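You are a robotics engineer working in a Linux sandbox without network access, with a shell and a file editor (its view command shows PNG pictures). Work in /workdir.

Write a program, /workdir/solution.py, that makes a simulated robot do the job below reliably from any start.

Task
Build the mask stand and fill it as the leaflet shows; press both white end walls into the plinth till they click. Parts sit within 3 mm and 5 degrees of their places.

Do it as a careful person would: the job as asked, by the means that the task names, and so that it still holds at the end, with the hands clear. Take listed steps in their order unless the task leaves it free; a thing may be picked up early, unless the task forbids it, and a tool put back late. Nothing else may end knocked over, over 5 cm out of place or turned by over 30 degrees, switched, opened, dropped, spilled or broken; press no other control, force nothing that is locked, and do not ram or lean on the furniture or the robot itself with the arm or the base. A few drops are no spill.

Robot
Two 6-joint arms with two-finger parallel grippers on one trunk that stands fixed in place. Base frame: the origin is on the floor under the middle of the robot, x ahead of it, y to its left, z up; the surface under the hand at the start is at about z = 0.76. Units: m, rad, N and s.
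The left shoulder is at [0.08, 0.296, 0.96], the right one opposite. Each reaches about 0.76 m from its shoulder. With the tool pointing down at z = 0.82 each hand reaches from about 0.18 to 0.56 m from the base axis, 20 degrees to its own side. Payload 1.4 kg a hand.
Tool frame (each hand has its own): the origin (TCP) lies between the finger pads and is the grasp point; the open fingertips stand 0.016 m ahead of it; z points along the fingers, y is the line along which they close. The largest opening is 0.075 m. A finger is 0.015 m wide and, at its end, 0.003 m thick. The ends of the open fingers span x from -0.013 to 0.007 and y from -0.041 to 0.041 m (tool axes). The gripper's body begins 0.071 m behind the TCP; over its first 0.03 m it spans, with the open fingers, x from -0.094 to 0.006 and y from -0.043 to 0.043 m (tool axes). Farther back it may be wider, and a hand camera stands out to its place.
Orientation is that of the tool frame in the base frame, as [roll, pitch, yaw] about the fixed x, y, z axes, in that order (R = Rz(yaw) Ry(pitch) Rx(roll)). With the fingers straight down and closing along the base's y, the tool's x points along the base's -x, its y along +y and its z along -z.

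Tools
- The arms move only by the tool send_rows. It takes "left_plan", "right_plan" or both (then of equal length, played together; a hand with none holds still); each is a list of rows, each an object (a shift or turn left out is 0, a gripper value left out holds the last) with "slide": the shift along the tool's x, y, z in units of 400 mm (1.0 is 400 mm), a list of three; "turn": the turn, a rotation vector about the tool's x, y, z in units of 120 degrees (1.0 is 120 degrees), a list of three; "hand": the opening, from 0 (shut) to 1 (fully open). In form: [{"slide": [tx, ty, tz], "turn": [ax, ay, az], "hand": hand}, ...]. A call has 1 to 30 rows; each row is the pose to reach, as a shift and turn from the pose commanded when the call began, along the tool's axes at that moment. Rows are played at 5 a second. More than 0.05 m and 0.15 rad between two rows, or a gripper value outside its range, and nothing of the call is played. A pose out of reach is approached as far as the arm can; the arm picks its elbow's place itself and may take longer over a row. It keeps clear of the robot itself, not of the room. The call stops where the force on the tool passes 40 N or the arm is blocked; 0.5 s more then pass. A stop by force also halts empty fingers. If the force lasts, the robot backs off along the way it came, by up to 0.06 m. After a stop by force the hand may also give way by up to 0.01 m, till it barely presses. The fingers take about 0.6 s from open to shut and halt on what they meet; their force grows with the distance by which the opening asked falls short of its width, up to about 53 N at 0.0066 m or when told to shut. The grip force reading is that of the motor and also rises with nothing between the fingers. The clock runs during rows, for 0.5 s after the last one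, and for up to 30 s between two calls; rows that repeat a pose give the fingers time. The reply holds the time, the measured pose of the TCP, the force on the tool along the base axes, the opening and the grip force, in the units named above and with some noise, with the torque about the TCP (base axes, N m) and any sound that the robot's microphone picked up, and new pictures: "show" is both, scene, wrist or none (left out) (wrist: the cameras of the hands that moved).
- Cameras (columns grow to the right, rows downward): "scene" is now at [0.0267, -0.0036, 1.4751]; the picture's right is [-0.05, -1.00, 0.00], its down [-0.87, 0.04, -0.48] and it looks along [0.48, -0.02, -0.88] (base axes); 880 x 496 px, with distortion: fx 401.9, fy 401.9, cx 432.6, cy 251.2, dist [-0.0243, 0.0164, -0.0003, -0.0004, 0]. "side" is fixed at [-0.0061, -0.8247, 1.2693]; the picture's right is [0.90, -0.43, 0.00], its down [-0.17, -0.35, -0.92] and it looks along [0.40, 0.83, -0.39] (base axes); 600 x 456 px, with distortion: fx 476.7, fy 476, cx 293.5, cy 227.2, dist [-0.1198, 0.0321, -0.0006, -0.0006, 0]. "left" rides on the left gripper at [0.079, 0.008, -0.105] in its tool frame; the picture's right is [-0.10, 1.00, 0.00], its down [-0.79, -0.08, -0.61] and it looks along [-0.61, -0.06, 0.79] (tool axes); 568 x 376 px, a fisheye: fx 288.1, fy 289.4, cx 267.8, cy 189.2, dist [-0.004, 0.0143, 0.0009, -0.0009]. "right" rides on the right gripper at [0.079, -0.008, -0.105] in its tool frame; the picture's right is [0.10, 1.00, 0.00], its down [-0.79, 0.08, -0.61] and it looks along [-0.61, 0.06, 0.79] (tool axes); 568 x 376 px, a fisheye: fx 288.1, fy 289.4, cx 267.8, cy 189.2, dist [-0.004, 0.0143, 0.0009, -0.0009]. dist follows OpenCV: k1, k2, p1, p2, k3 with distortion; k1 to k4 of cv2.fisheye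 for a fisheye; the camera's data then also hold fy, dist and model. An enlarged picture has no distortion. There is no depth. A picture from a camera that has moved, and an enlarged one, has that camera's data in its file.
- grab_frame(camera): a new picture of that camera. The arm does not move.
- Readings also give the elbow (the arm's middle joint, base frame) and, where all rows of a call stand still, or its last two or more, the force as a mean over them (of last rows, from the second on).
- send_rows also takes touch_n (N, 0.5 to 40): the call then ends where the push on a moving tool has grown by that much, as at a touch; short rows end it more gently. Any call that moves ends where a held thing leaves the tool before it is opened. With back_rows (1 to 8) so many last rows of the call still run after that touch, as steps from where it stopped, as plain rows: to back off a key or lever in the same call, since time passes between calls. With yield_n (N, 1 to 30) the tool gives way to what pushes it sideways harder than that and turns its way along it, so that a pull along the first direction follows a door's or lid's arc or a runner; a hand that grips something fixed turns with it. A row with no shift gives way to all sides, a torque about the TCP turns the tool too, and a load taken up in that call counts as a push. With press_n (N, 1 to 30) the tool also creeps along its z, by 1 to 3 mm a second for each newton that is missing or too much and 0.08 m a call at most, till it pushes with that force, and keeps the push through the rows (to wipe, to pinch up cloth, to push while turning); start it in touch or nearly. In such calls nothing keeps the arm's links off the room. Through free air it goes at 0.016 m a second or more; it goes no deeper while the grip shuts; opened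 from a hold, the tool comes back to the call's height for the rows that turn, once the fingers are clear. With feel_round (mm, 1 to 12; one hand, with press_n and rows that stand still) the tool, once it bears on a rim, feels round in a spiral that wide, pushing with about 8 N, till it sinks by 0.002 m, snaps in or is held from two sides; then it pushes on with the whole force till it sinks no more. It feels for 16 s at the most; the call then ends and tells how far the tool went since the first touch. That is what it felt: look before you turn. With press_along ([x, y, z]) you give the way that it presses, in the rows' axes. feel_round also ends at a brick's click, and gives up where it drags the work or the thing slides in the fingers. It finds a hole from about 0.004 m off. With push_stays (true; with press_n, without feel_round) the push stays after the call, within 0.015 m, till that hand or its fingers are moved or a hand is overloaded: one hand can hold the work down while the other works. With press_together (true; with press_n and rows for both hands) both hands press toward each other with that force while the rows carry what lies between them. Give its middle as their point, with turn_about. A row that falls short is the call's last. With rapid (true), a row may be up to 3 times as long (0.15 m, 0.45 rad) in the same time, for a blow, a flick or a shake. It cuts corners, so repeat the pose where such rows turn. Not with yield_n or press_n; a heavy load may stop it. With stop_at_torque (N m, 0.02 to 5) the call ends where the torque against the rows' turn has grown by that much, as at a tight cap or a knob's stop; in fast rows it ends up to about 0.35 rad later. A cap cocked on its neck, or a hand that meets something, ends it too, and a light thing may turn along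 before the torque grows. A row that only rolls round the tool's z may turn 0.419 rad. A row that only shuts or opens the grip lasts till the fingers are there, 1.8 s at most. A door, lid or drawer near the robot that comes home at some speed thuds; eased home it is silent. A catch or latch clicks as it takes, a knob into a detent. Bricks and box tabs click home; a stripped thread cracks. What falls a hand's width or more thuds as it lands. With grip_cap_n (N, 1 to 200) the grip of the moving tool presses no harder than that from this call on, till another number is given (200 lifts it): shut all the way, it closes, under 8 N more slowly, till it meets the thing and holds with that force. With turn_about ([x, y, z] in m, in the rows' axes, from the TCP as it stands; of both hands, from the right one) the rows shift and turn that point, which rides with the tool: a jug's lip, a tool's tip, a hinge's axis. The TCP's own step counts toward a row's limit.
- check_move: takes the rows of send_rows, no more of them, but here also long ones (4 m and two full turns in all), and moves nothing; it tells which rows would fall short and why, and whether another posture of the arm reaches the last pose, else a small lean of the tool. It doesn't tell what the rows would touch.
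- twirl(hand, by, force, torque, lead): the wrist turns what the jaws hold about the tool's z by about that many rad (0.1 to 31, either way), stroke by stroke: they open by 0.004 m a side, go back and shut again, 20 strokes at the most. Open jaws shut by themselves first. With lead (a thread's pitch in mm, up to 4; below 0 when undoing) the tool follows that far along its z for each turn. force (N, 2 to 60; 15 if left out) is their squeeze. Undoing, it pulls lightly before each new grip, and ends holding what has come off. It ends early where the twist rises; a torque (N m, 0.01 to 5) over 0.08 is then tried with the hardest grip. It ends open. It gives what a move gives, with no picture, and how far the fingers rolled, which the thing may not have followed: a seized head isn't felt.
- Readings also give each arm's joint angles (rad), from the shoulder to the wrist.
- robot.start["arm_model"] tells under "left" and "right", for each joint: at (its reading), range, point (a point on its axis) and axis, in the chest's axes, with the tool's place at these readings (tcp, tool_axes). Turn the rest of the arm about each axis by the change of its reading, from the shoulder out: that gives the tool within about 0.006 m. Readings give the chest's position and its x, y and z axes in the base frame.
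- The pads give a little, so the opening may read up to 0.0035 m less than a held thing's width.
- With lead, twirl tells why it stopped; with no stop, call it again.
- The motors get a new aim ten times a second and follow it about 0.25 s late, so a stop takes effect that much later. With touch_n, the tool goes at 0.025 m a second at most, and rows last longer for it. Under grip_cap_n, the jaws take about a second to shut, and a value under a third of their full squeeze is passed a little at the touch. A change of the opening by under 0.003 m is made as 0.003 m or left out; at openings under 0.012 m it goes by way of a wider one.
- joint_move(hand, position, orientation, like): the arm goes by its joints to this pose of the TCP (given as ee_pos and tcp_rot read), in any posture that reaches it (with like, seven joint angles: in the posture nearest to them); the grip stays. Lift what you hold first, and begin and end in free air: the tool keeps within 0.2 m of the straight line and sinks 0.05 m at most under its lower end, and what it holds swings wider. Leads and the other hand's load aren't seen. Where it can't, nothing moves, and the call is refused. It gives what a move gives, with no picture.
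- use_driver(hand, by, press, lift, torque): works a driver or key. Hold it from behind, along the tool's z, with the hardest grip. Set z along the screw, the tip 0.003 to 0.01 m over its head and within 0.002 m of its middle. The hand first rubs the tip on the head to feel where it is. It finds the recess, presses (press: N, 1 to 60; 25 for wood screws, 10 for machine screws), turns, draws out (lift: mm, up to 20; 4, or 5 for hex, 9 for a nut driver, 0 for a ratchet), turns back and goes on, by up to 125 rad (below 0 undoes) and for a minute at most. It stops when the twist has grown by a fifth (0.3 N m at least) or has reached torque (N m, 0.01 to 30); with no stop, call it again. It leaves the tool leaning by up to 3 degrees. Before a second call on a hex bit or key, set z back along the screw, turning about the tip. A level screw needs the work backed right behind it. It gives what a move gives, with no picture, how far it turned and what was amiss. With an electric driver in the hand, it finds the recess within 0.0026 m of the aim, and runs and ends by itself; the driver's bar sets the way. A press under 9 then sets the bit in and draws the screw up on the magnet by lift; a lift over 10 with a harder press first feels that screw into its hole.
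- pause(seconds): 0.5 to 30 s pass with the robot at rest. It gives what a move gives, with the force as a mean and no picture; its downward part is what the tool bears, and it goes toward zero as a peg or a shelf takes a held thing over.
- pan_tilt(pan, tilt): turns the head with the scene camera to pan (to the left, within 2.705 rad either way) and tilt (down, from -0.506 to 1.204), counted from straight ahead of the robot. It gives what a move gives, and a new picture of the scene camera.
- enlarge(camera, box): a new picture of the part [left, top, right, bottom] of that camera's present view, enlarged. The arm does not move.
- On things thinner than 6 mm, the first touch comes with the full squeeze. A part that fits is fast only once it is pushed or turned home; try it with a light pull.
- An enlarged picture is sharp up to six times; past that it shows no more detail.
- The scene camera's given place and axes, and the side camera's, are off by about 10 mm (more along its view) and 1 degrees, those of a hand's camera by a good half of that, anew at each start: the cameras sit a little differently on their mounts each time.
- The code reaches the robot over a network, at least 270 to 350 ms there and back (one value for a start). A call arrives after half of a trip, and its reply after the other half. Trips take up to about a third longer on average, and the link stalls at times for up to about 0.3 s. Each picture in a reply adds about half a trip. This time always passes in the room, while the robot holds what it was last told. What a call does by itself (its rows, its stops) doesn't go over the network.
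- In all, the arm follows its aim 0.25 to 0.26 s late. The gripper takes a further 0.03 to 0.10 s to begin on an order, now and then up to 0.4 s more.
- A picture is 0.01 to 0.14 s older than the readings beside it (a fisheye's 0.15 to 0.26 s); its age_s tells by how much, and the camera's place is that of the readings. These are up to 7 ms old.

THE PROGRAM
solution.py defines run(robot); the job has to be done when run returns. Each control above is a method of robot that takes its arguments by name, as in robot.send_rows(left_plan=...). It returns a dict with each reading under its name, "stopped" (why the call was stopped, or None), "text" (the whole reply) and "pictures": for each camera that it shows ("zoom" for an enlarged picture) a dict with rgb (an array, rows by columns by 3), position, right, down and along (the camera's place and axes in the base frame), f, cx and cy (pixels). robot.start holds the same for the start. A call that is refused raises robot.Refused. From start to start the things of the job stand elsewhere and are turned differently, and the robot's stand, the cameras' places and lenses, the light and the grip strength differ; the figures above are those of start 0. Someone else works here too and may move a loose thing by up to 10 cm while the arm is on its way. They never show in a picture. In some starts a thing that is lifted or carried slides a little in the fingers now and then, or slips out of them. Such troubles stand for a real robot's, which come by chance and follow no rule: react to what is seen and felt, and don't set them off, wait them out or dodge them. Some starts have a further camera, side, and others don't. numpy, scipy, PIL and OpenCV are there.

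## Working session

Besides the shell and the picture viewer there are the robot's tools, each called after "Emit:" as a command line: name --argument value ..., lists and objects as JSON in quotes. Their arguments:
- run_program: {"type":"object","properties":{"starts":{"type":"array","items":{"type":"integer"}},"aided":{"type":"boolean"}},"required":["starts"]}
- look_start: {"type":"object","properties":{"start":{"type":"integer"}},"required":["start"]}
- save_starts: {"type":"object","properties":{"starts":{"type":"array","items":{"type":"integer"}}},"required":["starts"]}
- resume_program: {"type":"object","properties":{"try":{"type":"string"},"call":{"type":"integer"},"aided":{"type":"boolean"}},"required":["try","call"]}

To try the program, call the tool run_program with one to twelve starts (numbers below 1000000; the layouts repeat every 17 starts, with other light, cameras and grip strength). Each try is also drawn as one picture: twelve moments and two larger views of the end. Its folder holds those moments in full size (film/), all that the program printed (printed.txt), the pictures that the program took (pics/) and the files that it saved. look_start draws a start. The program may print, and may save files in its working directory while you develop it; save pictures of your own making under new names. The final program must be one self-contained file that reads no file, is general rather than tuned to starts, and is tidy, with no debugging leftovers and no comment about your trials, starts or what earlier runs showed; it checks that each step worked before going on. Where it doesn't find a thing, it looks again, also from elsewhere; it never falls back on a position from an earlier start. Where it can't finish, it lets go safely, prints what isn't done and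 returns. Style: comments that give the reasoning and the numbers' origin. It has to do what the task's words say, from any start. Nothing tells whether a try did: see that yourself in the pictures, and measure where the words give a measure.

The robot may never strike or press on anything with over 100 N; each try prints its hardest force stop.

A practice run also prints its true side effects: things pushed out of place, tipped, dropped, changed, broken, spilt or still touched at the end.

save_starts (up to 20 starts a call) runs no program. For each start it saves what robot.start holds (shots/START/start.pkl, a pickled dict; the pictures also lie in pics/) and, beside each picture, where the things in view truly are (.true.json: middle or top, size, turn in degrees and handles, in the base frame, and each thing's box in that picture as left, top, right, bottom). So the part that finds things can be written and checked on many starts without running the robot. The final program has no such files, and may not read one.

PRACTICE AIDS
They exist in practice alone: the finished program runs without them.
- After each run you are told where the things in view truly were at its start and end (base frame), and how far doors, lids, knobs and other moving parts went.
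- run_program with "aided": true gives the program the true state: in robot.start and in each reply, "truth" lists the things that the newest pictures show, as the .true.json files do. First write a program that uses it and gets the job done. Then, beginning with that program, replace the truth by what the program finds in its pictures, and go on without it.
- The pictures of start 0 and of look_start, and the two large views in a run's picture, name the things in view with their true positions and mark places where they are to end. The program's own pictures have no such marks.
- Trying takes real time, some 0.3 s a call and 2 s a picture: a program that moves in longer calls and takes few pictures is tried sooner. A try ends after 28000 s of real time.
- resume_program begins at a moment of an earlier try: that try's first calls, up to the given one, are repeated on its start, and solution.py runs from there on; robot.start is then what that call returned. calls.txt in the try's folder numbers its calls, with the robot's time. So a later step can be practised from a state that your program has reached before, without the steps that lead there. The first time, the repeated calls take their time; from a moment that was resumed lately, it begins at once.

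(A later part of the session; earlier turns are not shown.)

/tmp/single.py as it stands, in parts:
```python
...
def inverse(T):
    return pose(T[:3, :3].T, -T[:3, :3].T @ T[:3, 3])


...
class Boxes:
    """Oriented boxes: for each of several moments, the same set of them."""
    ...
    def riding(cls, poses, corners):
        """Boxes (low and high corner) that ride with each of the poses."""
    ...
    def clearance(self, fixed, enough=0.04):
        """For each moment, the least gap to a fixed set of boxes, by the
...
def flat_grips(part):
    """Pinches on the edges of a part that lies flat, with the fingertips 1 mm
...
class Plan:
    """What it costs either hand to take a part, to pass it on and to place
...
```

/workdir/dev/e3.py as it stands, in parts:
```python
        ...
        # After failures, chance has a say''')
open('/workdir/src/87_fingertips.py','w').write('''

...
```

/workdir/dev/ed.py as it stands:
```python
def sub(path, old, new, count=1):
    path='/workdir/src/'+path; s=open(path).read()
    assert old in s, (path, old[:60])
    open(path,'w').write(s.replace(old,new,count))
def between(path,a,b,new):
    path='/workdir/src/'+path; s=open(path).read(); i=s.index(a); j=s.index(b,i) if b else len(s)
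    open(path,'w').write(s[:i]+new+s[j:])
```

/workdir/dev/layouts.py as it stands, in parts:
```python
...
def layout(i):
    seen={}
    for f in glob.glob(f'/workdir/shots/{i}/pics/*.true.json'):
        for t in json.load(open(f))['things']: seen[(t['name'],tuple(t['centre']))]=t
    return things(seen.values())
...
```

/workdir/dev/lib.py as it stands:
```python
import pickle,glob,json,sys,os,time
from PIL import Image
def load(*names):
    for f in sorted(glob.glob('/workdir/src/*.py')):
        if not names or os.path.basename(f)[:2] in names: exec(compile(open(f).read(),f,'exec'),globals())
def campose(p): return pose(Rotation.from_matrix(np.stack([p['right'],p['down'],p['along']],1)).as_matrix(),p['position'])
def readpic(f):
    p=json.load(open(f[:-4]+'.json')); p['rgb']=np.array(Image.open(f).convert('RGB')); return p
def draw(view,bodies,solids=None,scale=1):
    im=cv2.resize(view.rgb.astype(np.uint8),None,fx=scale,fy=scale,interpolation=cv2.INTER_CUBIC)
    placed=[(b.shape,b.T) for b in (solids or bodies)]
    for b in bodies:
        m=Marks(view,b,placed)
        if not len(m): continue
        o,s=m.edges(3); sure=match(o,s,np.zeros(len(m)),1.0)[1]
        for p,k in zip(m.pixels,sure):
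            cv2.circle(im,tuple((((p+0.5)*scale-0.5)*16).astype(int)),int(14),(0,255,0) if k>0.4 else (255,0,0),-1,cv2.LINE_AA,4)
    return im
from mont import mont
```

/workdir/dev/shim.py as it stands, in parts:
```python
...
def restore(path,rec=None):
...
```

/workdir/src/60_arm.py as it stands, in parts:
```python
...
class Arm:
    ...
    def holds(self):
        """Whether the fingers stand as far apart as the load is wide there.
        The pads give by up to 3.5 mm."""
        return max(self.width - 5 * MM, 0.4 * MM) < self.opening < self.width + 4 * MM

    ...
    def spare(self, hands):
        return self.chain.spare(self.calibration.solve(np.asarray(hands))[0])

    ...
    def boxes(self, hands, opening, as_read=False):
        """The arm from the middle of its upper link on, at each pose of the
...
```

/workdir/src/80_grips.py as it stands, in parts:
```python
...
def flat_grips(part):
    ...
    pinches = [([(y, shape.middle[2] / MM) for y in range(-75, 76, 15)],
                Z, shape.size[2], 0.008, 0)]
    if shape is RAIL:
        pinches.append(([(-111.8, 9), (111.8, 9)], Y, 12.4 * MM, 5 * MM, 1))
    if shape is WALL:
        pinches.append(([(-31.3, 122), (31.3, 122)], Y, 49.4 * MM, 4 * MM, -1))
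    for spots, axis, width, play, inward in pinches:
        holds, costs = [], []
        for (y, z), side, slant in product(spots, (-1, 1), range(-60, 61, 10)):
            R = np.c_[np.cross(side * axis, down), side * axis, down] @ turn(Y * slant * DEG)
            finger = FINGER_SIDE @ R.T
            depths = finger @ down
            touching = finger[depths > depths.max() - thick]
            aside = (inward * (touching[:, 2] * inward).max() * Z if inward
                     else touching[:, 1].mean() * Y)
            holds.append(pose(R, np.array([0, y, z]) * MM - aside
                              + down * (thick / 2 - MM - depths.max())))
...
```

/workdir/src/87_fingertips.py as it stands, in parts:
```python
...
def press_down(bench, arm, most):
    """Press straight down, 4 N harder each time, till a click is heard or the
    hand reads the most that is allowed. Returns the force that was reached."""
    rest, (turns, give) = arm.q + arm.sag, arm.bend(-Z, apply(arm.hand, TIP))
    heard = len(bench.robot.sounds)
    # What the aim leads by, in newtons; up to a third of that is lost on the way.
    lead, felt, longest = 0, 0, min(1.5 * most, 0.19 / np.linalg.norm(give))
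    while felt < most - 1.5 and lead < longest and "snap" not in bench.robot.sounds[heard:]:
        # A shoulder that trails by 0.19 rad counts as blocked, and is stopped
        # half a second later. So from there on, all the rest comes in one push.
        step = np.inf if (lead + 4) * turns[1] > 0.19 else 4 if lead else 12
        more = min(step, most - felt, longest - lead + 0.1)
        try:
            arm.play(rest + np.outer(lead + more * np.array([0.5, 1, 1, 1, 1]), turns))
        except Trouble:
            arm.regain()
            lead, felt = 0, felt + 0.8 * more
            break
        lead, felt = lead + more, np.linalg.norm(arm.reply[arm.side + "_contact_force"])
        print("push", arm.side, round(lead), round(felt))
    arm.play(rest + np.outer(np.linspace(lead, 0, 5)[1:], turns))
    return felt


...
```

```bash
cd /workdir/dev; python3 - <<'E'
from ed import *
sub('87_fingertips.py','''        # A shoulder that trails by 0.19 rad counts as blocked, and is stopped
        # half a second later. So from there on, all the rest comes in one push.
        step = np.inf if (lead + 4) * turns[1] > 0.19 else 4 if lead else 12
        more = min(step, most - felt, longest - lead + 0.1)
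''','''        more = 4 if lead else 12
        if (lead + more) * turns[1] > 0.19:
            # A shoulder that trails by more counts as blocked, and is stopped
            # half a second later. If a click is owing, the rest comes at once.
            if bench.robot.latched == 2:
                break
            more = np.inf
        more = min(more, most - felt, longest - lead + 0.1)
''')
E
cat > t52.py <<'E'
from shim import *
import glob
cps=sorted(glob.glob('/workdir/runs/045_start113/cp_*.pkl'))
b=restore(cps[-1]); r=b.rail
p=Plan(b,r); arm=b.right
g=list(flat_grips(r))[1]
hands=at(z=.006)@r.T@g.holds; sp=arm.spare(hands)
print(b.leaflet.T)
for k in np.flatnonzero(sp>-.2):
    h=hands[k:k+1]; bx=arm.boxes(h,g.width+.01)
    names={t.name:round(bx.clearance(Boxes.riding(t.T,t.shape.hull))[0]/MM,1) for t in b.things if t is not r}; names['fix']=round(bx.clearance(Boxes.riding(at(),FIXTURES))[0]/MM,1)
    print(g.holds[k][:3,3]/MM,h[0,:3,2],h[0,:3,0],'sp %.2f'%sp[k],'lifted %.2f'%arm.spare(at(z=.025)@h)[0],{n:v for n,v in names.items() if v<8})
L=layouts.layout(11); print(L['rail'],inverse(L['board'])@L['rail'],inverse(b.board.T)@r.T)
E
python3 t52.py; cd ..; python3 - <<'E'
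from PIL import Image
import glob
f=sorted(glob.glob('/workdir/runs/045_start113/pics/*'))[-6:]; print(f)
E
```

```text
[[ 0.88 -0.01  0.47  0.77]
 [-0.    1.    0.04 -0.13]
 [-0.47 -0.03  0.88  0.77]
 [ 0.    0.    0.    1.  ]]
[  -9.06 -111.8    -6.86] [ 0.76  0.25 -0.6 ] [-0.59 -0.15 -0.8 ] sp 0.60 lifted 0.59 {'board': np.float64(-8.0), 'fix': np.float64(2.5)}
[ -10.65 -111.8    -5.83] [ 0.64  0.22 -0.73] [-0.71 -0.19 -0.68] sp 0.10 lifted 0.03 {}
[ -9.06 111.8   -6.86] [ 0.76  0.25 -0.6 ] [-0.59 -0.15 -0.8 ] sp 0.84 lifted 0.82 {'board': np.float64(-0.1), 'plinth': np.float64(-22.1), 'right wall': np.float64(6.1), 'blue panel': np.float64(-27.4), 'orange panel': np.float64(-2.6), 'yellow bundle': np.float64(7.0), 'blue bundle': np.float64(-29.4)}
[-10.65 111.8   -5.83] [ 0.64  0.22 -0.73] [-0.71 -0.19 -0.68] sp 0.50 lifted 0.47 {'plinth': np.float64(4.0), 'blue panel': np.float64(-20.7), 'orange panel': np.float64(0.7), 'blue bundle': np.float64(-38.4)}
[[-0.13 -0.28  0.95  0.68]
 [-0.04  0.96  0.27 -0.19]
 [-0.99  0.   -0.14  0.78]
 [ 0.    0.    0.    1.  ]] [[-0.13 -0.28  0.95  0.16]
 [-0.04  0.96  0.27 -0.12]
 [-0.99  0.   -0.14  0.01]
 [ 0.    0.    0.    1.  ]] [[-0.13 -0.27  0.96  0.16]
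 [ 0.    0.96  0.27 -0.12]
 [-0.99  0.04 -0.12  0.01]
 [ 0.    0.    0.    1.  ]]
['/workdir/runs/045_start113/pics/595_zoom.json', '/workdir/runs/045_start113/pics/595_zoom.png', '/workdir/runs/045_start113/pics/600_zoom.json', '/workdir/runs/045_start113/pics/600_zoom.png', '/workdir/runs/045_start113/pics/605_zoom.json', '/workdir/runs/045_start113/pics/605_zoom.png']
```

```bash
cd /workdir/dev; sed -i 's/product(spots, (-1, 1), range(-60, 61, 10))/product(spots, (-1, 1), range(-60, 61, 2))/' ../src/80_grips.py; python3 t52.py | sed 's/np.float64//g' | grep "^\[.*-111.8"; sed -n 1,81p ../src/50_clearance.py | grep -n -A22 "^HAND_BODY\|^FIXTURES" | head -50
```

```text
[  -9.06 -111.8    -6.86] [ 0.76  0.25 -0.6 ] [-0.59 -0.15 -0.8 ] sp 0.60 lifted 0.59 {'board': (-8.0), 'fix': (2.5)}
[  -9.42 -111.8    -6.69] [ 0.74  0.24 -0.63] [-0.61 -0.15 -0.77] sp 0.53 lifted 0.51 {'board': (-2.8), 'fix': (7.7)}
[  -9.75 -111.8    -6.5 ] [ 0.71  0.24 -0.66] [-0.64 -0.16 -0.75] sp 0.45 lifted 0.43 {'board': (2.4)}
[ -10.07 -111.8    -6.3 ] [ 0.69  0.23 -0.68] [-0.66 -0.17 -0.73] sp 0.36 lifted 0.33 {'board': (7.7)}
[ -10.37 -111.8    -6.07] [ 0.67  0.23 -0.71] [-0.69 -0.18 -0.7 ] sp 0.25 lifted 0.21 {}
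[ -10.65 -111.8    -5.83] [ 0.64  0.22 -0.73] [-0.71 -0.19 -0.68] sp 0.10 lifted 0.03 {}
11:HAND_BODY = corners_of([(-94, 6, -45, 45, -92, -71), (-76, -12, -32, 32, -195, -92)])
12-HAND_CAMERA = corners_of([(-12, 75, -11, 11, -129, -116), (68, 104, -22, 22, -132, -97)])
13-# The table; and the robot's mast, trunk, crossbeam and arm bases, as far as
14-# its own guard keeps the hands away from them.
15:FIXTURES = corners_of([(TABLE_EDGE / MM, 1500, -1500, 1500, 700, TABLE_Z / MM),
16-                       (-60, 90, -70, 70, 0, 1600), (-60, 120, -130, 130, 0, 1000),
17-                       (-60, 100, -300, 300, 0, 900),
18-                       (0, 125, 265, 335, 0, 1000), (0, 125, -335, -265, 0, 1000)])
19-
20-
21-def finger_boxes(opening):
22-    """The two wedge-shaped fingers, in steps."""
23-    half = opening / 2 / MM
24-    steps = ((8, 16, -9, 3.5), (0, 8, -14, 5), (-12, 0, -20, 7), (-26, -12, -28, 13),
25-             (-41, -26, -42, 20), (-56, -41, -65, 25), (-71, -56, -90, 28))
26-    return corners_of([(x0, 7, *sorted((s * half, s * (half + thick))), z0, z1)
27-                       for s in (-1, 1) for z0, z1, x0, thick in steps])
28-
29-
30-def hand_boxes(opening):
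31-    return np.vstack([finger_boxes(opening), HAND_BODY, HAND_CAMERA])
32-
33-
34-class Boxes:
35-    """Oriented boxes: for each of several moments, the same set of them."""
36-
37-    def __init__(self, middles, axes, halves):
```

```bash
cd /workdir; ls; ls dev; wc -l src/*; cat src/80_grips.py
```

```text
dev
pics
runs
shots
solution.py
src
start0
v
__pycache__
base.py
bias.pkl
build.py
bundles.py
camsA.pkl
camsB.pkl
e1.py
e2.py
e3.py
ed.py
ev.sh
far.py
flow.py
layouts.py
lg.sh
lib.py
mont.py
press.py
press2.py
press3.py
resume.txt
s1.py
s2.py
s3.py
s4.py
s5.py
s6.py
seg.sh
shim.py
stand.py
t1.py
t10.py
t11.py
t12.py
t13.py
t14.py
t15.py
t16.py
t17.py
t18.py
t19.py
t2.py
t20.py
t21.py
t22.py
t23.py
t24.py
t25.py
t26.py
t27.py
t28.py
t29.py
t3.py
t30.py
t31.py
t32.py
t4.py
t40.py
t41.py
t42.py
t43.py
t44.py
t45.py
t46.py
t47.py
t48.py
t49.py
t5.py
t50.py
t51.py
t52.py
t6.py
t7.py
t8.py
t9.py
tr.sh
walls.py
walls2.py
   110 src/10_geometry.py
    84 src/20_kinematics.py
   145 src/30_shapes.py
    51 src/35_parts.py
   243 src/40_vision.py
    81 src/50_clearance.py
   244 src/55_search.py
   244 src/60_arm.py
   126 src/65_route.py
   269 src/70_bench.py
   249 src/80_grips.py
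   119 src/85_survey.py
   325 src/87_fingertips.py
   371 src/90_steps.py
    80 src/99_run.py
  2741 total


# ------------------------------------------------------------------- grips

REACH_MARGIN = 0.09  # rad; the sag and the tremor need about half of it
# A finger seen from the side, in millimetres along the tool's x and z.
FINGER_SIDE = np.vstack([np.linspace(a, b, 20) for a, b in pairwise(
    [(7, 0, -12), (7, 0, 16), (-4, 0, 16), (-13, 0, 7), (-20, 0, -12)])]) * MM

# Ways to hold a part: the hand's poses in the part's frame and what each of
# them costs, the part's width between the fingers, and the most play that
# these can have on either side.
Grips = namedtuple("Grips", "holds costs width play")


def face_grips(shape, edges, depths, pitch, slants):
    """Grips on a part's two faces over some of its edges (0 is the top, 180
    the foot), so many millimetres deep and apart. The hand may slant within
    the part's plane."""
    holds, costs = [], []
    for edge in edges:
        frame = at(*shape.middle) @ spin(X, edge * DEG)
        _, long, high = abs(frame[:3, :3]) @ shape.size / 2 / MM
        end = (round(long) - 15) // pitch * pitch
        for y, depth, slant, side in product(range(-end, end + 1, pitch), depths,
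                                             slants, (-90, 90)):
            if depth < 2 * high - 20:
                holds.append(frame @ at(0, y * MM, (high - depth) * MM)
                             @ spin(X, slant * DEG) @ spin(Z, side * DEG) @ DOWN)
                costs.append((slant / 45) ** 2 + (y / 60) ** 2 + ((depth - 18) / 25) ** 2)
    holds, costs = np.array(holds), np.array(costs)
    hand = Boxes.riding(holds, np.vstack([HAND_BODY, HAND_CAMERA]))
    clear = hand.clearance(Boxes.riding(at(), shape.bounds), 0.01) > 5 * MM
    return Grips(holds[clear], costs[clear], shape.size[0], 0.012)


def flat_grips(part):
    """Pinches on the edges of a part that lies flat, with the fingertips 1 mm
    above its underside: across its height, or with one finger in a notch."""
    shape, thick = part.shape, part.shape.size[0]
    down = -np.sign(part.T[2, 0]) * X
    # Each pinch: its spots (y, z in mm), its axis, width and play, and the way
    # along z to the floor of its notch, which the finger stops 2 mm short of.
    pinches = [([(y, shape.middle[2] / MM) for y in range(-75, 76, 15)],
                Z, shape.size[2], 0.008, 0)]
    if shape is RAIL:
        pinches.append(([(-111.8, 9), (111.8, 9)], Y, 12.4 * MM, 5 * MM, 1))
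    if shape is WALL:
        pinches.append(([(-31.3, 122), (31.3, 122)], Y, 49.4 * MM, 4 * MM, -1))
    for spots, axis, width, play, inward in pinches:
        holds, costs = [], []
        for (y, z), side, slant in product(spots, (-1, 1), range(-60, 61, 2)):
            R = np.c_[np.cross(side * axis, down), side * axis, down] @ turn(Y * slant * DEG)
            finger = FINGER_SIDE @ R.T
            depths = finger @ down
            touching = finger[depths > depths.max() - thick]
            aside = (inward * (touching[:, 2] * inward).max() * Z if inward
                     else touching[:, 1].mean() * Y)
            holds.append(pose(R, np.array([0, y, z]) * MM - aside
                              + down * (thick / 2 - MM - depths.max())))
            # A thin part swings in the fingers unless it is held near its middle.
            costs.append((slant / 45) ** 2 + abs(y) * MM / (5 * thick))
        if width < Arm.WIDEST:
            yield Grips(np.array(holds), np.array(costs), width,
                        min(play, (Arm.WIDEST - width) / 2))


def awkwardness(arm, hands, opening, obstacles, least_gap=1.5 * MM, margin=REACH_MARGIN):
    """A cost for each pose of the hand, which grows as it nears the arm's
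    limits or an obstacle, and is infinite where it comes too near."""
    spare = arm.spare(hands)
    cost = np.full(len(hands), np.inf)
    can = np.flatnonzero(spare > margin)
    for some in np.array_split(can, len(can) // 200 + 1):
        if len(some):
            room = arm.boxes(hands[some], opening).clearance(obstacles, 0.02) / MM
            tight = np.where(room > 1, 4 / np.maximum(room, 1), 5 - room)
            cost[some] = np.where(room * MM > least_gap, 0.07 / spare[some] + tight, np.inf)
    return cost


def roomiest_opening(hand, width, obstacles, play=0.012):
    """The opening at which the fingers keep farthest both from the part
    between them and from all round it. (Under 12 mm they open wider first.)"""
    plays = np.minimum(np.array([4, 6, 8, 10, 12]) * MM, play)
    openings = np.clip(width + 2 * plays, 0.014, Arm.WIDEST)
    rooms = [Boxes.riding(hand, finger_boxes(opening)).clearance(obstacles)[0]
             for opening in openings]
    return openings[np.argmax(np.minimum(plays, rooms))]


def way_out(arm, hand, opening, obstacles, far):
    """A pose from which the fingers can come in straight, and to which they
    can leave: back along the tool, straight up, or something in between. At
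    the end of the arm's reach, a shorter way has to do."""
    for share in (1, 0.7, 0.45):
        ends = [shifted(hand, share * far * unit(up * Z - (1 - up) * hand[:3, 2]))
                for up in (0, 0.35, 0.7, 1)]
        costs = [awkwardness(arm, np.array(line(hand, end, 0.01, 1)), opening,
                             obstacles, -1, 0.04).sum() for end in ends]
        if min(costs) < np.inf:
            break
    return ends[np.argmin(costs)]


def leaning(holds, degrees):
    """The same grips with the hand leaning across the part's plane."""
    closings = spin(Y, degrees * DEG) @ holds
    closings[..., :3, 3] = holds[..., :3, 3]
    return closings


def tipped(part, degrees):
    """The pose of a standing part once it is tipped onto an edge of its foot."""
    return part.T @ turned_about(np.sign(degrees) * part.shape.high[0] * X, Y, degrees * DEG)


class Plan:
    """What it costs either hand to take a part, to pass it on and to place
    it. Where one hand takes it well and the other places it well, or where
    it has to be taken by its edges, it goes from hand to hand."""

    HANDOVER = 2.0  # about what a grip at a slant of 60 degrees costs

    def __init__(self, bench, part, failures=0):
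        self.bench, self.part, self.failures = bench, part, failures
        self.obstacles = {arm: bench.obstacles(arm, [part], parked=True) for arm in bench.arms}
        # Where the hand doesn't fit between the walls, a panel may be let go a
        # little early: it is deep in its grooves by then, and slides home.
        self.places = list(product([part.place] + [part.place @ HALF_TURN] * part.either_way,
                                   (0, 0.015, 0.03) if part in bench.panels else (0,)))
        self.fine = face_grips(part.shape, [0], (-1, 4, 12, 22, 35), 15, range(-70, 71, 10))
        self.coarse = face_grips(part.shape, [0], (12, 22, 35), 30, range(-60, 61, 20))
        self.between = face_grips(part.shape, (0, 90, 180, 270), [22], 30, range(-40, 41, 20))

    def summed(self, arm, stops, **limits):
        """Half the awkwardness of each grip over some stops of the hand."""
        costs = np.zeros(len(stops[0][0]))
        for hands, opening in stops:
            can = np.isfinite(costs)
            if can.any():
                costs[can] += awkwardness(arm, hands[can], opening,
                                          self.obstacles[arm], **limits) / 2
        return costs

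    def placing(self, arm, holds, **limits):
        """The cost of each grip for each way that the part may be placed."""
        part = self.part
        return np.array([drop / 0.025 + self.summed(arm, [
            (at(z=z) @ self.bench.plinth.T @ place @ holds, part.shape.size[0] + 0.006)
            for z in (drop, part.entry / 2, part.entry + 0.02)], **limits)
            for place, drop in self.places])

    def taking(self, arm, grips, lean=0, lift=0.0):
        hands = at(z=lift) @ self.part.T @ leaning(grips.holds, lean)
        # Inside the stand the fingers have little room to open.
        play = min(grips.play, 0.004 if self.bench.on_plinth(self.part) else 0.008)
        lifted = at(z=lift + 0.025) @ tipped(self.part, lean) @ grips.holds
        costs = self.summed(arm, [(hands, grips.width + 2 * play), (lifted, grips.width)],
                            least_gap=-MM if lift else 1.5 * MM)
        if lean:
            # The more the hand leans, the deeper the far finger has to get hold.
            room = self.part.shape.high[1:] - abs(grips.holds[:, 1:3, 3])
            costs[(room < np.array([25, 0.85 * abs(lean)]) * MM).any(1)] = np.inf
        # After failures, chance has a say, so that the same grip isn't tried for ever.
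        return costs + (lean / 15) ** 2 + self.bench.rng.random(len(hands)) * self.failures / 2

    @cached_property
    def finishing(self):
        return {arm: self.fine.costs + self.placing(arm, self.fine.holds).min(0)
                for arm in self.bench.arms}

    def passing(self, hold, width, options):
        """The cost of going on by each of the other hand's options (grips and
        their costs), next to a hand that holds the part so."""
        holds, costs = options
        there = Boxes.riding(hold, hand_boxes(width + 0.016))
        room = np.minimum(*(Boxes.riding(holds @ at(z=-back), hand_boxes(
            self.fine.width + 0.024)).clearance(there) for back in (0, 0.05)))
        return self.HANDOVER + costs + np.where(room > 0.015, 0.01 / room.clip(0.015), np.inf)

    @cached_property
    def options(self):
        """For each arm, grips in which it may be handed the part, and the cost
        from there on: first those to hand it back from, then those to place it."""
        last, options = {}, {}
        for arm, costs in self.finishing.items():
            best = np.argsort(costs)[:120]
            last[arm] = self.fine.holds[best], costs[best]
        for arm, (holds, costs) in last.items():
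            back = [self.passing(hold, self.fine.width, last[self.bench.other(arm)]).min()
                    for hold in self.between.holds] + self.between.costs / 2
            options[arm] = np.vstack([self.between.holds, holds]), np.r_[back, costs]
        return options

    def first_grip(self):
        """The arm that is to take the part, the set of grips, the one to use
        and the lean of the hand as it comes. A bundle is free to rock, so a
        hand that has to lean to reach it can tip it into line."""
        part, bench = self.part, self.bench
        stands = part.T[2, 2] > 0.7
        leans = (0, -12, 12, -24, 24, -36, 36) if part in bench.bundles else (0,)
        least, choice = np.inf, None
        for arm, lean in product(bench.arms if stands else [], leans[:3]):
            costs = self.finishing[arm] + self.taking(arm, self.fine, lean)
            if costs.min() < least:
                least, choice = costs.min(), (arm, self.fine, self.fine.holds[costs.argmin()], lean)
        for grips, arm, lean in product([self.coarse] if stands else flat_grips(part),
                                        bench.arms if least > self.HANDOVER + 1 else [], leans):
            # The floor has to be touched, so clearance is judged a bit above.
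            costs = self.taking(arm, grips, lean, 0 if stands else 0.006)
            costs += grips.costs * (0.2 if stands else 0.5)
            for k in np.argsort(costs):
                if costs[k] + self.HANDOVER + 1 >= least:
                    break
                cost = costs[k] + self.passing(grips.holds[k], grips.width,
                                               self.options[bench.other(arm)]).min()
                if cost < least:
                    least, choice = cost, (arm, grips, grips.holds[k], lean)
        print("plan", part.name, "%.1f" % least)
        if not choice:
            raise Trouble(f"no hand can take the {part.name} to its place")
        return choice

    def meeting(self, giver):
        """The other hand's grip, and a pose of the part in the free space over
        the board at which both arms have reach to spare and keep apart; or None."""
        bench, part, taker = self.bench, self.part, self.bench.other(giver)
        holds = self.options[taker][0]
        costs = self.passing(giver.grip, giver.width, self.options[taker])
        poses = np.tile(np.eye(4), (30000, 1, 1))
        poses[:, :3, :3] = Rotation.random(len(poses), random_state=bench.rng).as_matrix()
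        poses[:, :3, 3] = bench.rng.uniform((0.3, -0.15, 0.98), (0.5, 0.15, 1.1), (len(poses), 3))
        poses = poses @ at(*-part.shape.middle)
        for k in np.argsort(costs)[:min(12, np.isfinite(costs).sum())]:
            hands = [(arm, poses @ grip @ at(z=-back)) for back in (0, 0.065)
                     for arm, grip in ((giver, giver.grip), (taker, holds[k]))]
            spare = np.min([arm.spare(T) for arm, T in hands], 0)
            # Hands that point down keep the board in their cameras' view.
            ease = np.where(spare > 0.2, 0.3 / spare.clip(0.2), np.inf) + sum(
                T[:, 2, 2] for _, T in hands[:2])
            for n in np.argsort(ease)[:min(400, np.isfinite(ease).sum())]:
                boxes = [arm.boxes(T[n], 0.05) for arm, T in hands]
                boxes.append(Boxes.riding(poses[n], part.shape.bounds))
                if (Boxes.join(boxes).clearance(self.obstacles[giver])[0] > 0.03
                        and taker.gap_to([T[n] for _, T in hands[1::2]],
                                         giver, hands[0][1][n], 0.05) > 0.012):
                    return holds[k], poses[n]
        return None
```

```bash
cd /workdir; cat dev/t52.py; cat dev/flow.py; cat dev/shim.py; cat dev/build.py; cat dev/ev.sh
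```

```text
from shim import *
import glob
cps=sorted(glob.glob('/workdir/runs/045_start113/cp_*.pkl'))
b=restore(cps[-1]); r=b.rail
p=Plan(b,r); arm=b.right
g=list(flat_grips(r))[1]
hands=at(z=.006)@r.T@g.holds; sp=arm.spare(hands)
print(b.leaflet.T)
for k in np.flatnonzero(sp>-.2):
    h=hands[k:k+1]; bx=arm.boxes(h,g.width+.01)
    names={t.name:round(bx.clearance(Boxes.riding(t.T,t.shape.hull))[0]/MM,1) for t in b.things if t is not r}; names['fix']=round(bx.clearance(Boxes.riding(at(),FIXTURES))[0]/MM,1)
    print(g.holds[k][:3,3]/MM,h[0,:3,2],h[0,:3,0],'sp %.2f'%sp[k],'lifted %.2f'%arm.spare(at(z=.025)@h)[0],{n:v for n,v in names.items() if v<8})
L=layouts.layout(11); print(L['rail'],inverse(L['board'])@L['rail'],inverse(b.board.T)@r.T)
import sys; sys.path.insert(0,'/workdir/dev')
import shim; from shim import *
def run(robot): full(robot)
"""Development harness: recorder, checkpoints, overlays."""
import sys; sys.path.insert(0,'/workdir/dev')
import lib; lib.load()
from lib import *
import layouts
np.set_printoptions(precision=2,suppress=True,linewidth=200)
class Rec:
    def __init__(s,robot,n=0): s._r=robot; s.start=robot.start; s.Refused=robot.Refused; s.n=n; s.last=robot.start; s.truth=None
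    def __getattr__(s,name):
        if name.startswith('_'): raise AttributeError(name)
        def f(**kw):
            s.n+=1; r=getattr(s._r,name)(**kw); s.last=r if 'time' in r else s.last
            if r.get('truth'): s.truth=r['truth']
            for l in r['text'].split('\n'):
                if any(w in l.lower() for w in('sound','click','thud','stopped','slid','heard')): print(f'  [{s.n}] {l[:200]}')
            return r
        return f
class P(pickle.Pickler):
    def persistent_id(s,o): return 'robot' if isinstance(o,Rec) else None
def save(bench,name):
    with open(f'cp_{name}.pkl','wb') as f: P(f).dump((bench,bench.robot.controls.n))
    print('checkpoint',name,'call',bench.robot.controls.n)
def restore(path,rec=None):
    if rec is None:
        class R: start=pickle.load(open('/workdir/shots/0/start.pkl','rb')); Refused=Exception
        rec=Rec(R())
    class U(pickle.Unpickler):
        def persistent_load(s,i): return rec
    b,n=U(open(path,'rb')).load()
    rec.n=n
    if not hasattr(b.robot,'sounds'):
        h=b.robot.heard; b.robot.sounds=['pop']*(h['pop']>b.pops); b.robot.latched=h['snap']-h['pop']
        for w in b.walls: w.click_force=w.click_force or np.inf
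    for t in [b.board,b.blocks,b.plinth,b.leaflet]+b.parts:
        w=t.name.split(); t.shape={'board':BOARD,'blocks':BLOCKS,'plinth':PLINTH,'leaflet':LEAFLET,'wall':WALL,'rail':RAIL,'panel':PANELS.get(w[0]),'bundle':BUNDLES.get(w[0])}[w[-1]]
    return b
def fmt(g): return '[%s | %s]'%(' '.join('%.1f'%x for x in g[:3]/MM),' '.join('%.1f'%x for x in g[3:]/DEG))
def overlay(fit,name):
    ims=[]
    for v in dict.fromkeys(m.view for m in fit.marks):
        im=np.ascontiguousarray(v.rgb.astype(np.uint8))
        for m,s in zip(fit.marks,fit.sure):
            if m.view is v:
                for p,k in zip(m.pixels,s): cv2.circle(im,tuple((p*16).astype(int)),13,(0,255,0) if k>.4 else (255,0,0),-1,cv2.LINE_AA,4)
        ims.append(im)
    if ims:
        h=max(i.shape[0] for i in ims); Image.fromarray(np.hstack([np.pad(i,((0,h-i.shape[0]),(0,0),(0,0))) for i in ims])).save(name+'.jpg',quality=88)
_look=Bench.look
def look(self,arm,*a,**k):
    before=arm.hand; g0=arm.grip; t=time.process_time(); fit=_look(self,arm,*a,**k); n=self.robot.controls.n
    overlay(fit,'o%03d'%n)
    with open('looks.txt','a') as lf: print(n,arm.side[0],'%d %.2f'%fit.support(),int(bool(arm.load)),*('%.5f'%x for x in np.r_[arm.q,(arm.camera.T@inverse(arm.mount))[:3].ravel()]),file=lf)
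    sup=' '.join('%s:%d/%.2f'%(b.name.replace(' ','')[:7],*fit.support(b)) for b in fit.free if b.shape is not None)
    extra=''
    if arm.load and fit.H is not None:
        i=6*fit.free.index(arm.load); extra=' grip'+fmt(gap(g0,arm.grip))+' sd'+fmt(np.sqrt(np.diag(np.linalg.inv(fit.H)))[i:i+6])
    print(f'  [{n}] look {arm.side[0]} d{fmt(gap(before,arm.hand))} all:%d/%.2f'%fit.support(),sup,extra,'%.1fs'%(time.process_time()-t))
    return fit
Bench.look=look
_shows=lib.shows
def shows(fit,thing,*a):
    if sys._getframe(1).f_code.co_name=='size_up':
        rec=sys._getframe(1).f_locals['bench'].robot.controls; overlay(fit,'u%03d'%rec.n)
        for t in rec.truth or []:
            if t['name'].startswith(thing.name.split()[0]) and 'bundle' in t['name']: print('truth',t['tilt'],t['centre'],'mine %.1f'%np.degrees(np.arccos(thing.T[2,2])),apply(thing.T,thing.shape.middle)/MM)
    return _shows(fit,thing,*a)
lib.shows=shows
def traced(name):
    real=getattr(Arm,name)
    def f(self,q,*a,**k):
        q0=self.q.copy()
        try: return real(self,q,*a,**k)
        finally:
            e=gap(self.chain.forward(q[-1])[0],self.chain.forward(self.q)[0])
            with open('trace.txt','a') as t: print(self.robot.controls.n,self.side[0],name[0]+('' if k.get('free',True) else '!'),'q',self.q,'move',((q[-1]-q0)*1e3).round().astype(int),'err',((self.q-q[-1])*1e3).round().astype(int),'sag',(self.sag*1e3).round().astype(int),fmt(e),('foot '+fmt(np.r_[self.load.T[:3,3]*1,0,0,0])) if self.load else '',file=t)
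    setattr(Arm,name,f)
traced('follow'); traced('creep')
def from_truth(b,start):
    L=layouts.layout(start%17)
    b.board.T=L['board']; b.blocks.local=np.eye(4); b.plinth.T=L['plinth']; b.walls[0].T=L['wall 1']; b.walls[1].T=L['wall 2']; b.rail.T=L['rail']
    for p in b.panels+b.bundles: p.T=L[p.name]
    b.leaflet.T=L['board']@at(*{0:(.255,-.06),5:(.245,-.02),12:(.245,-.04),13:(.25,.013),15:(.24,-.036),16:(.25,-.08)}.get(start%17,(.25,-.06)),-.0105)@spin(Y,LEAFLET_LEAN)
def start_no(): return int(os.getcwd().split('start')[-1].split('_')[0])
def boot(robot):
    robot=Rec(robot); b=Bench(robot); from_truth(b,start_no()); b.leaflet.T=None
    for a in b.arms: b.park(a)
    v=b.head_view(apply(b.board.T,[[-.16,-.36,0],[-.16,.36,0],[.3,.4,.1],[.3,-.4,0]]))
    Fit([v],b.things,b.things,[b.head],[Prior(b.head,b.head.T,10,1)],200); f=Fit([v],b.things,b.things,[b.head],[Prior(b.head,b.head.T,2,.3)],50); overlay(f,'head')
    for a,y in ((b.left,.08),(b.right,-.1)):
        H=shifted(b.plinth.T@spin(Y,-25*DEG)@DOWN,[-.08,y,.19]); b.travel(a,H,.075)
        v=b.hand_view(a); m=a.mount; print('mount',b.calibrate_mount(a,v),fmt(gap(m,a.mount)))
        b.look(a,[b.plinth])
        if a is b.left: b.park(a)
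    return b
def brief(n=3000):
    """keep the console short; everything goes to log.txt"""
    import builtins; f=open('log.txt','w'); real=builtins.print
    def p(*a,**k):
        real(*a,file=f,flush=True)
        if a and str(a[0]).startswith(('#','Not ')): real(*[str(x)[:90] for x in a])
    builtins.print=p
def begin(robot):
    """fresh boot, or the checkpoint named in dev/resume.txt when resumed"""
    brief()
    if robot.start['time']==0: return boot(robot)
    return restore('/workdir/runs/'+open('/workdir/dev/resume.txt').read().strip(),Rec(robot))
def full(robot):
    """the real run(), logged; a resumed try goes on from the checkpoint in dev/resume.txt"""
    brief(); rec=Rec(robot); real=lib.survey; t0=time.time()
    def survey(b):
        save(b,'%03d'%rec.n); print('== t=%.0f'%rec.last['time'],[p.name for p in b.parts if not p.carrier][:1]); real(b)
    lib.survey=survey
    if robot.start['time']>0:
        b=restore('/workdir/runs/'+open('/workdir/dev/resume.txt').read().strip(),rec); b.panels[1].mouth=.106; lib.Bench.__init__=lambda s,r:s.__dict__.update(b.__dict__); lib.get_ready=lambda b:None
    try: lib.run(rec)
    finally: print('# end t=%.0f real=%.0f calls=%d'%(rec.last['time'],time.time()-t0,rec.n))
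"""python3 dev/build.py [out]: one file from src; lines that are bare debug prints are dropped"""
import glob,re,sys
s=''.join(open(f).read() for f in sorted(glob.glob('/workdir/src/*.py')))
s=re.sub(r'(?m)^ *print\("[a-z]+", .*\n','',s)
open(sys.argv[1] if len(sys.argv)>1 else '/workdir/solution.py','w').write(s)
print(len(s.split('\n')),'lines')
#!/bin/bash
# events of a run, on one line
for r in "$@"; do echo "--- $r"; grep -v "^[0-9]\|\] look\|^cand\|checkpoint\|^touch\|^push" /workdir/runs/$r/log.txt | python3 -c "
import sys,re
o=[]
for l in sys.stdin:
    l=' '.join(l.split())
    v=[float(x) for x in re.findall(r'-?\d[\d.]*',l)]
    if l.startswith(('dip','in ')): l='%s%.0f'%(l[0],min(v[2],v[5]) if l[0]=='d' else max(v[2],v[5]))
    if l.startswith('stage'): l='s%.0f/%.0f'%((v[4]+v[7])/2,v[1])
    if l=='drop 0': continue
    if l.startswith('seat'): l='S(%.2f: %.1f %.1f %.1f|%.1f)'%(*v[1:5],max(map(abs,v[5:])))
    l=l.replace('heard: ','').replace('; the commanded pose is now the measured one','').replace('== t=','\n ').replace(\"'\",'')
    if 'trouble' in l and 'was stopped' in l: continue
    o.append(l)
print(' '.join(o))" | cut -c1-${W:-400}; done
```

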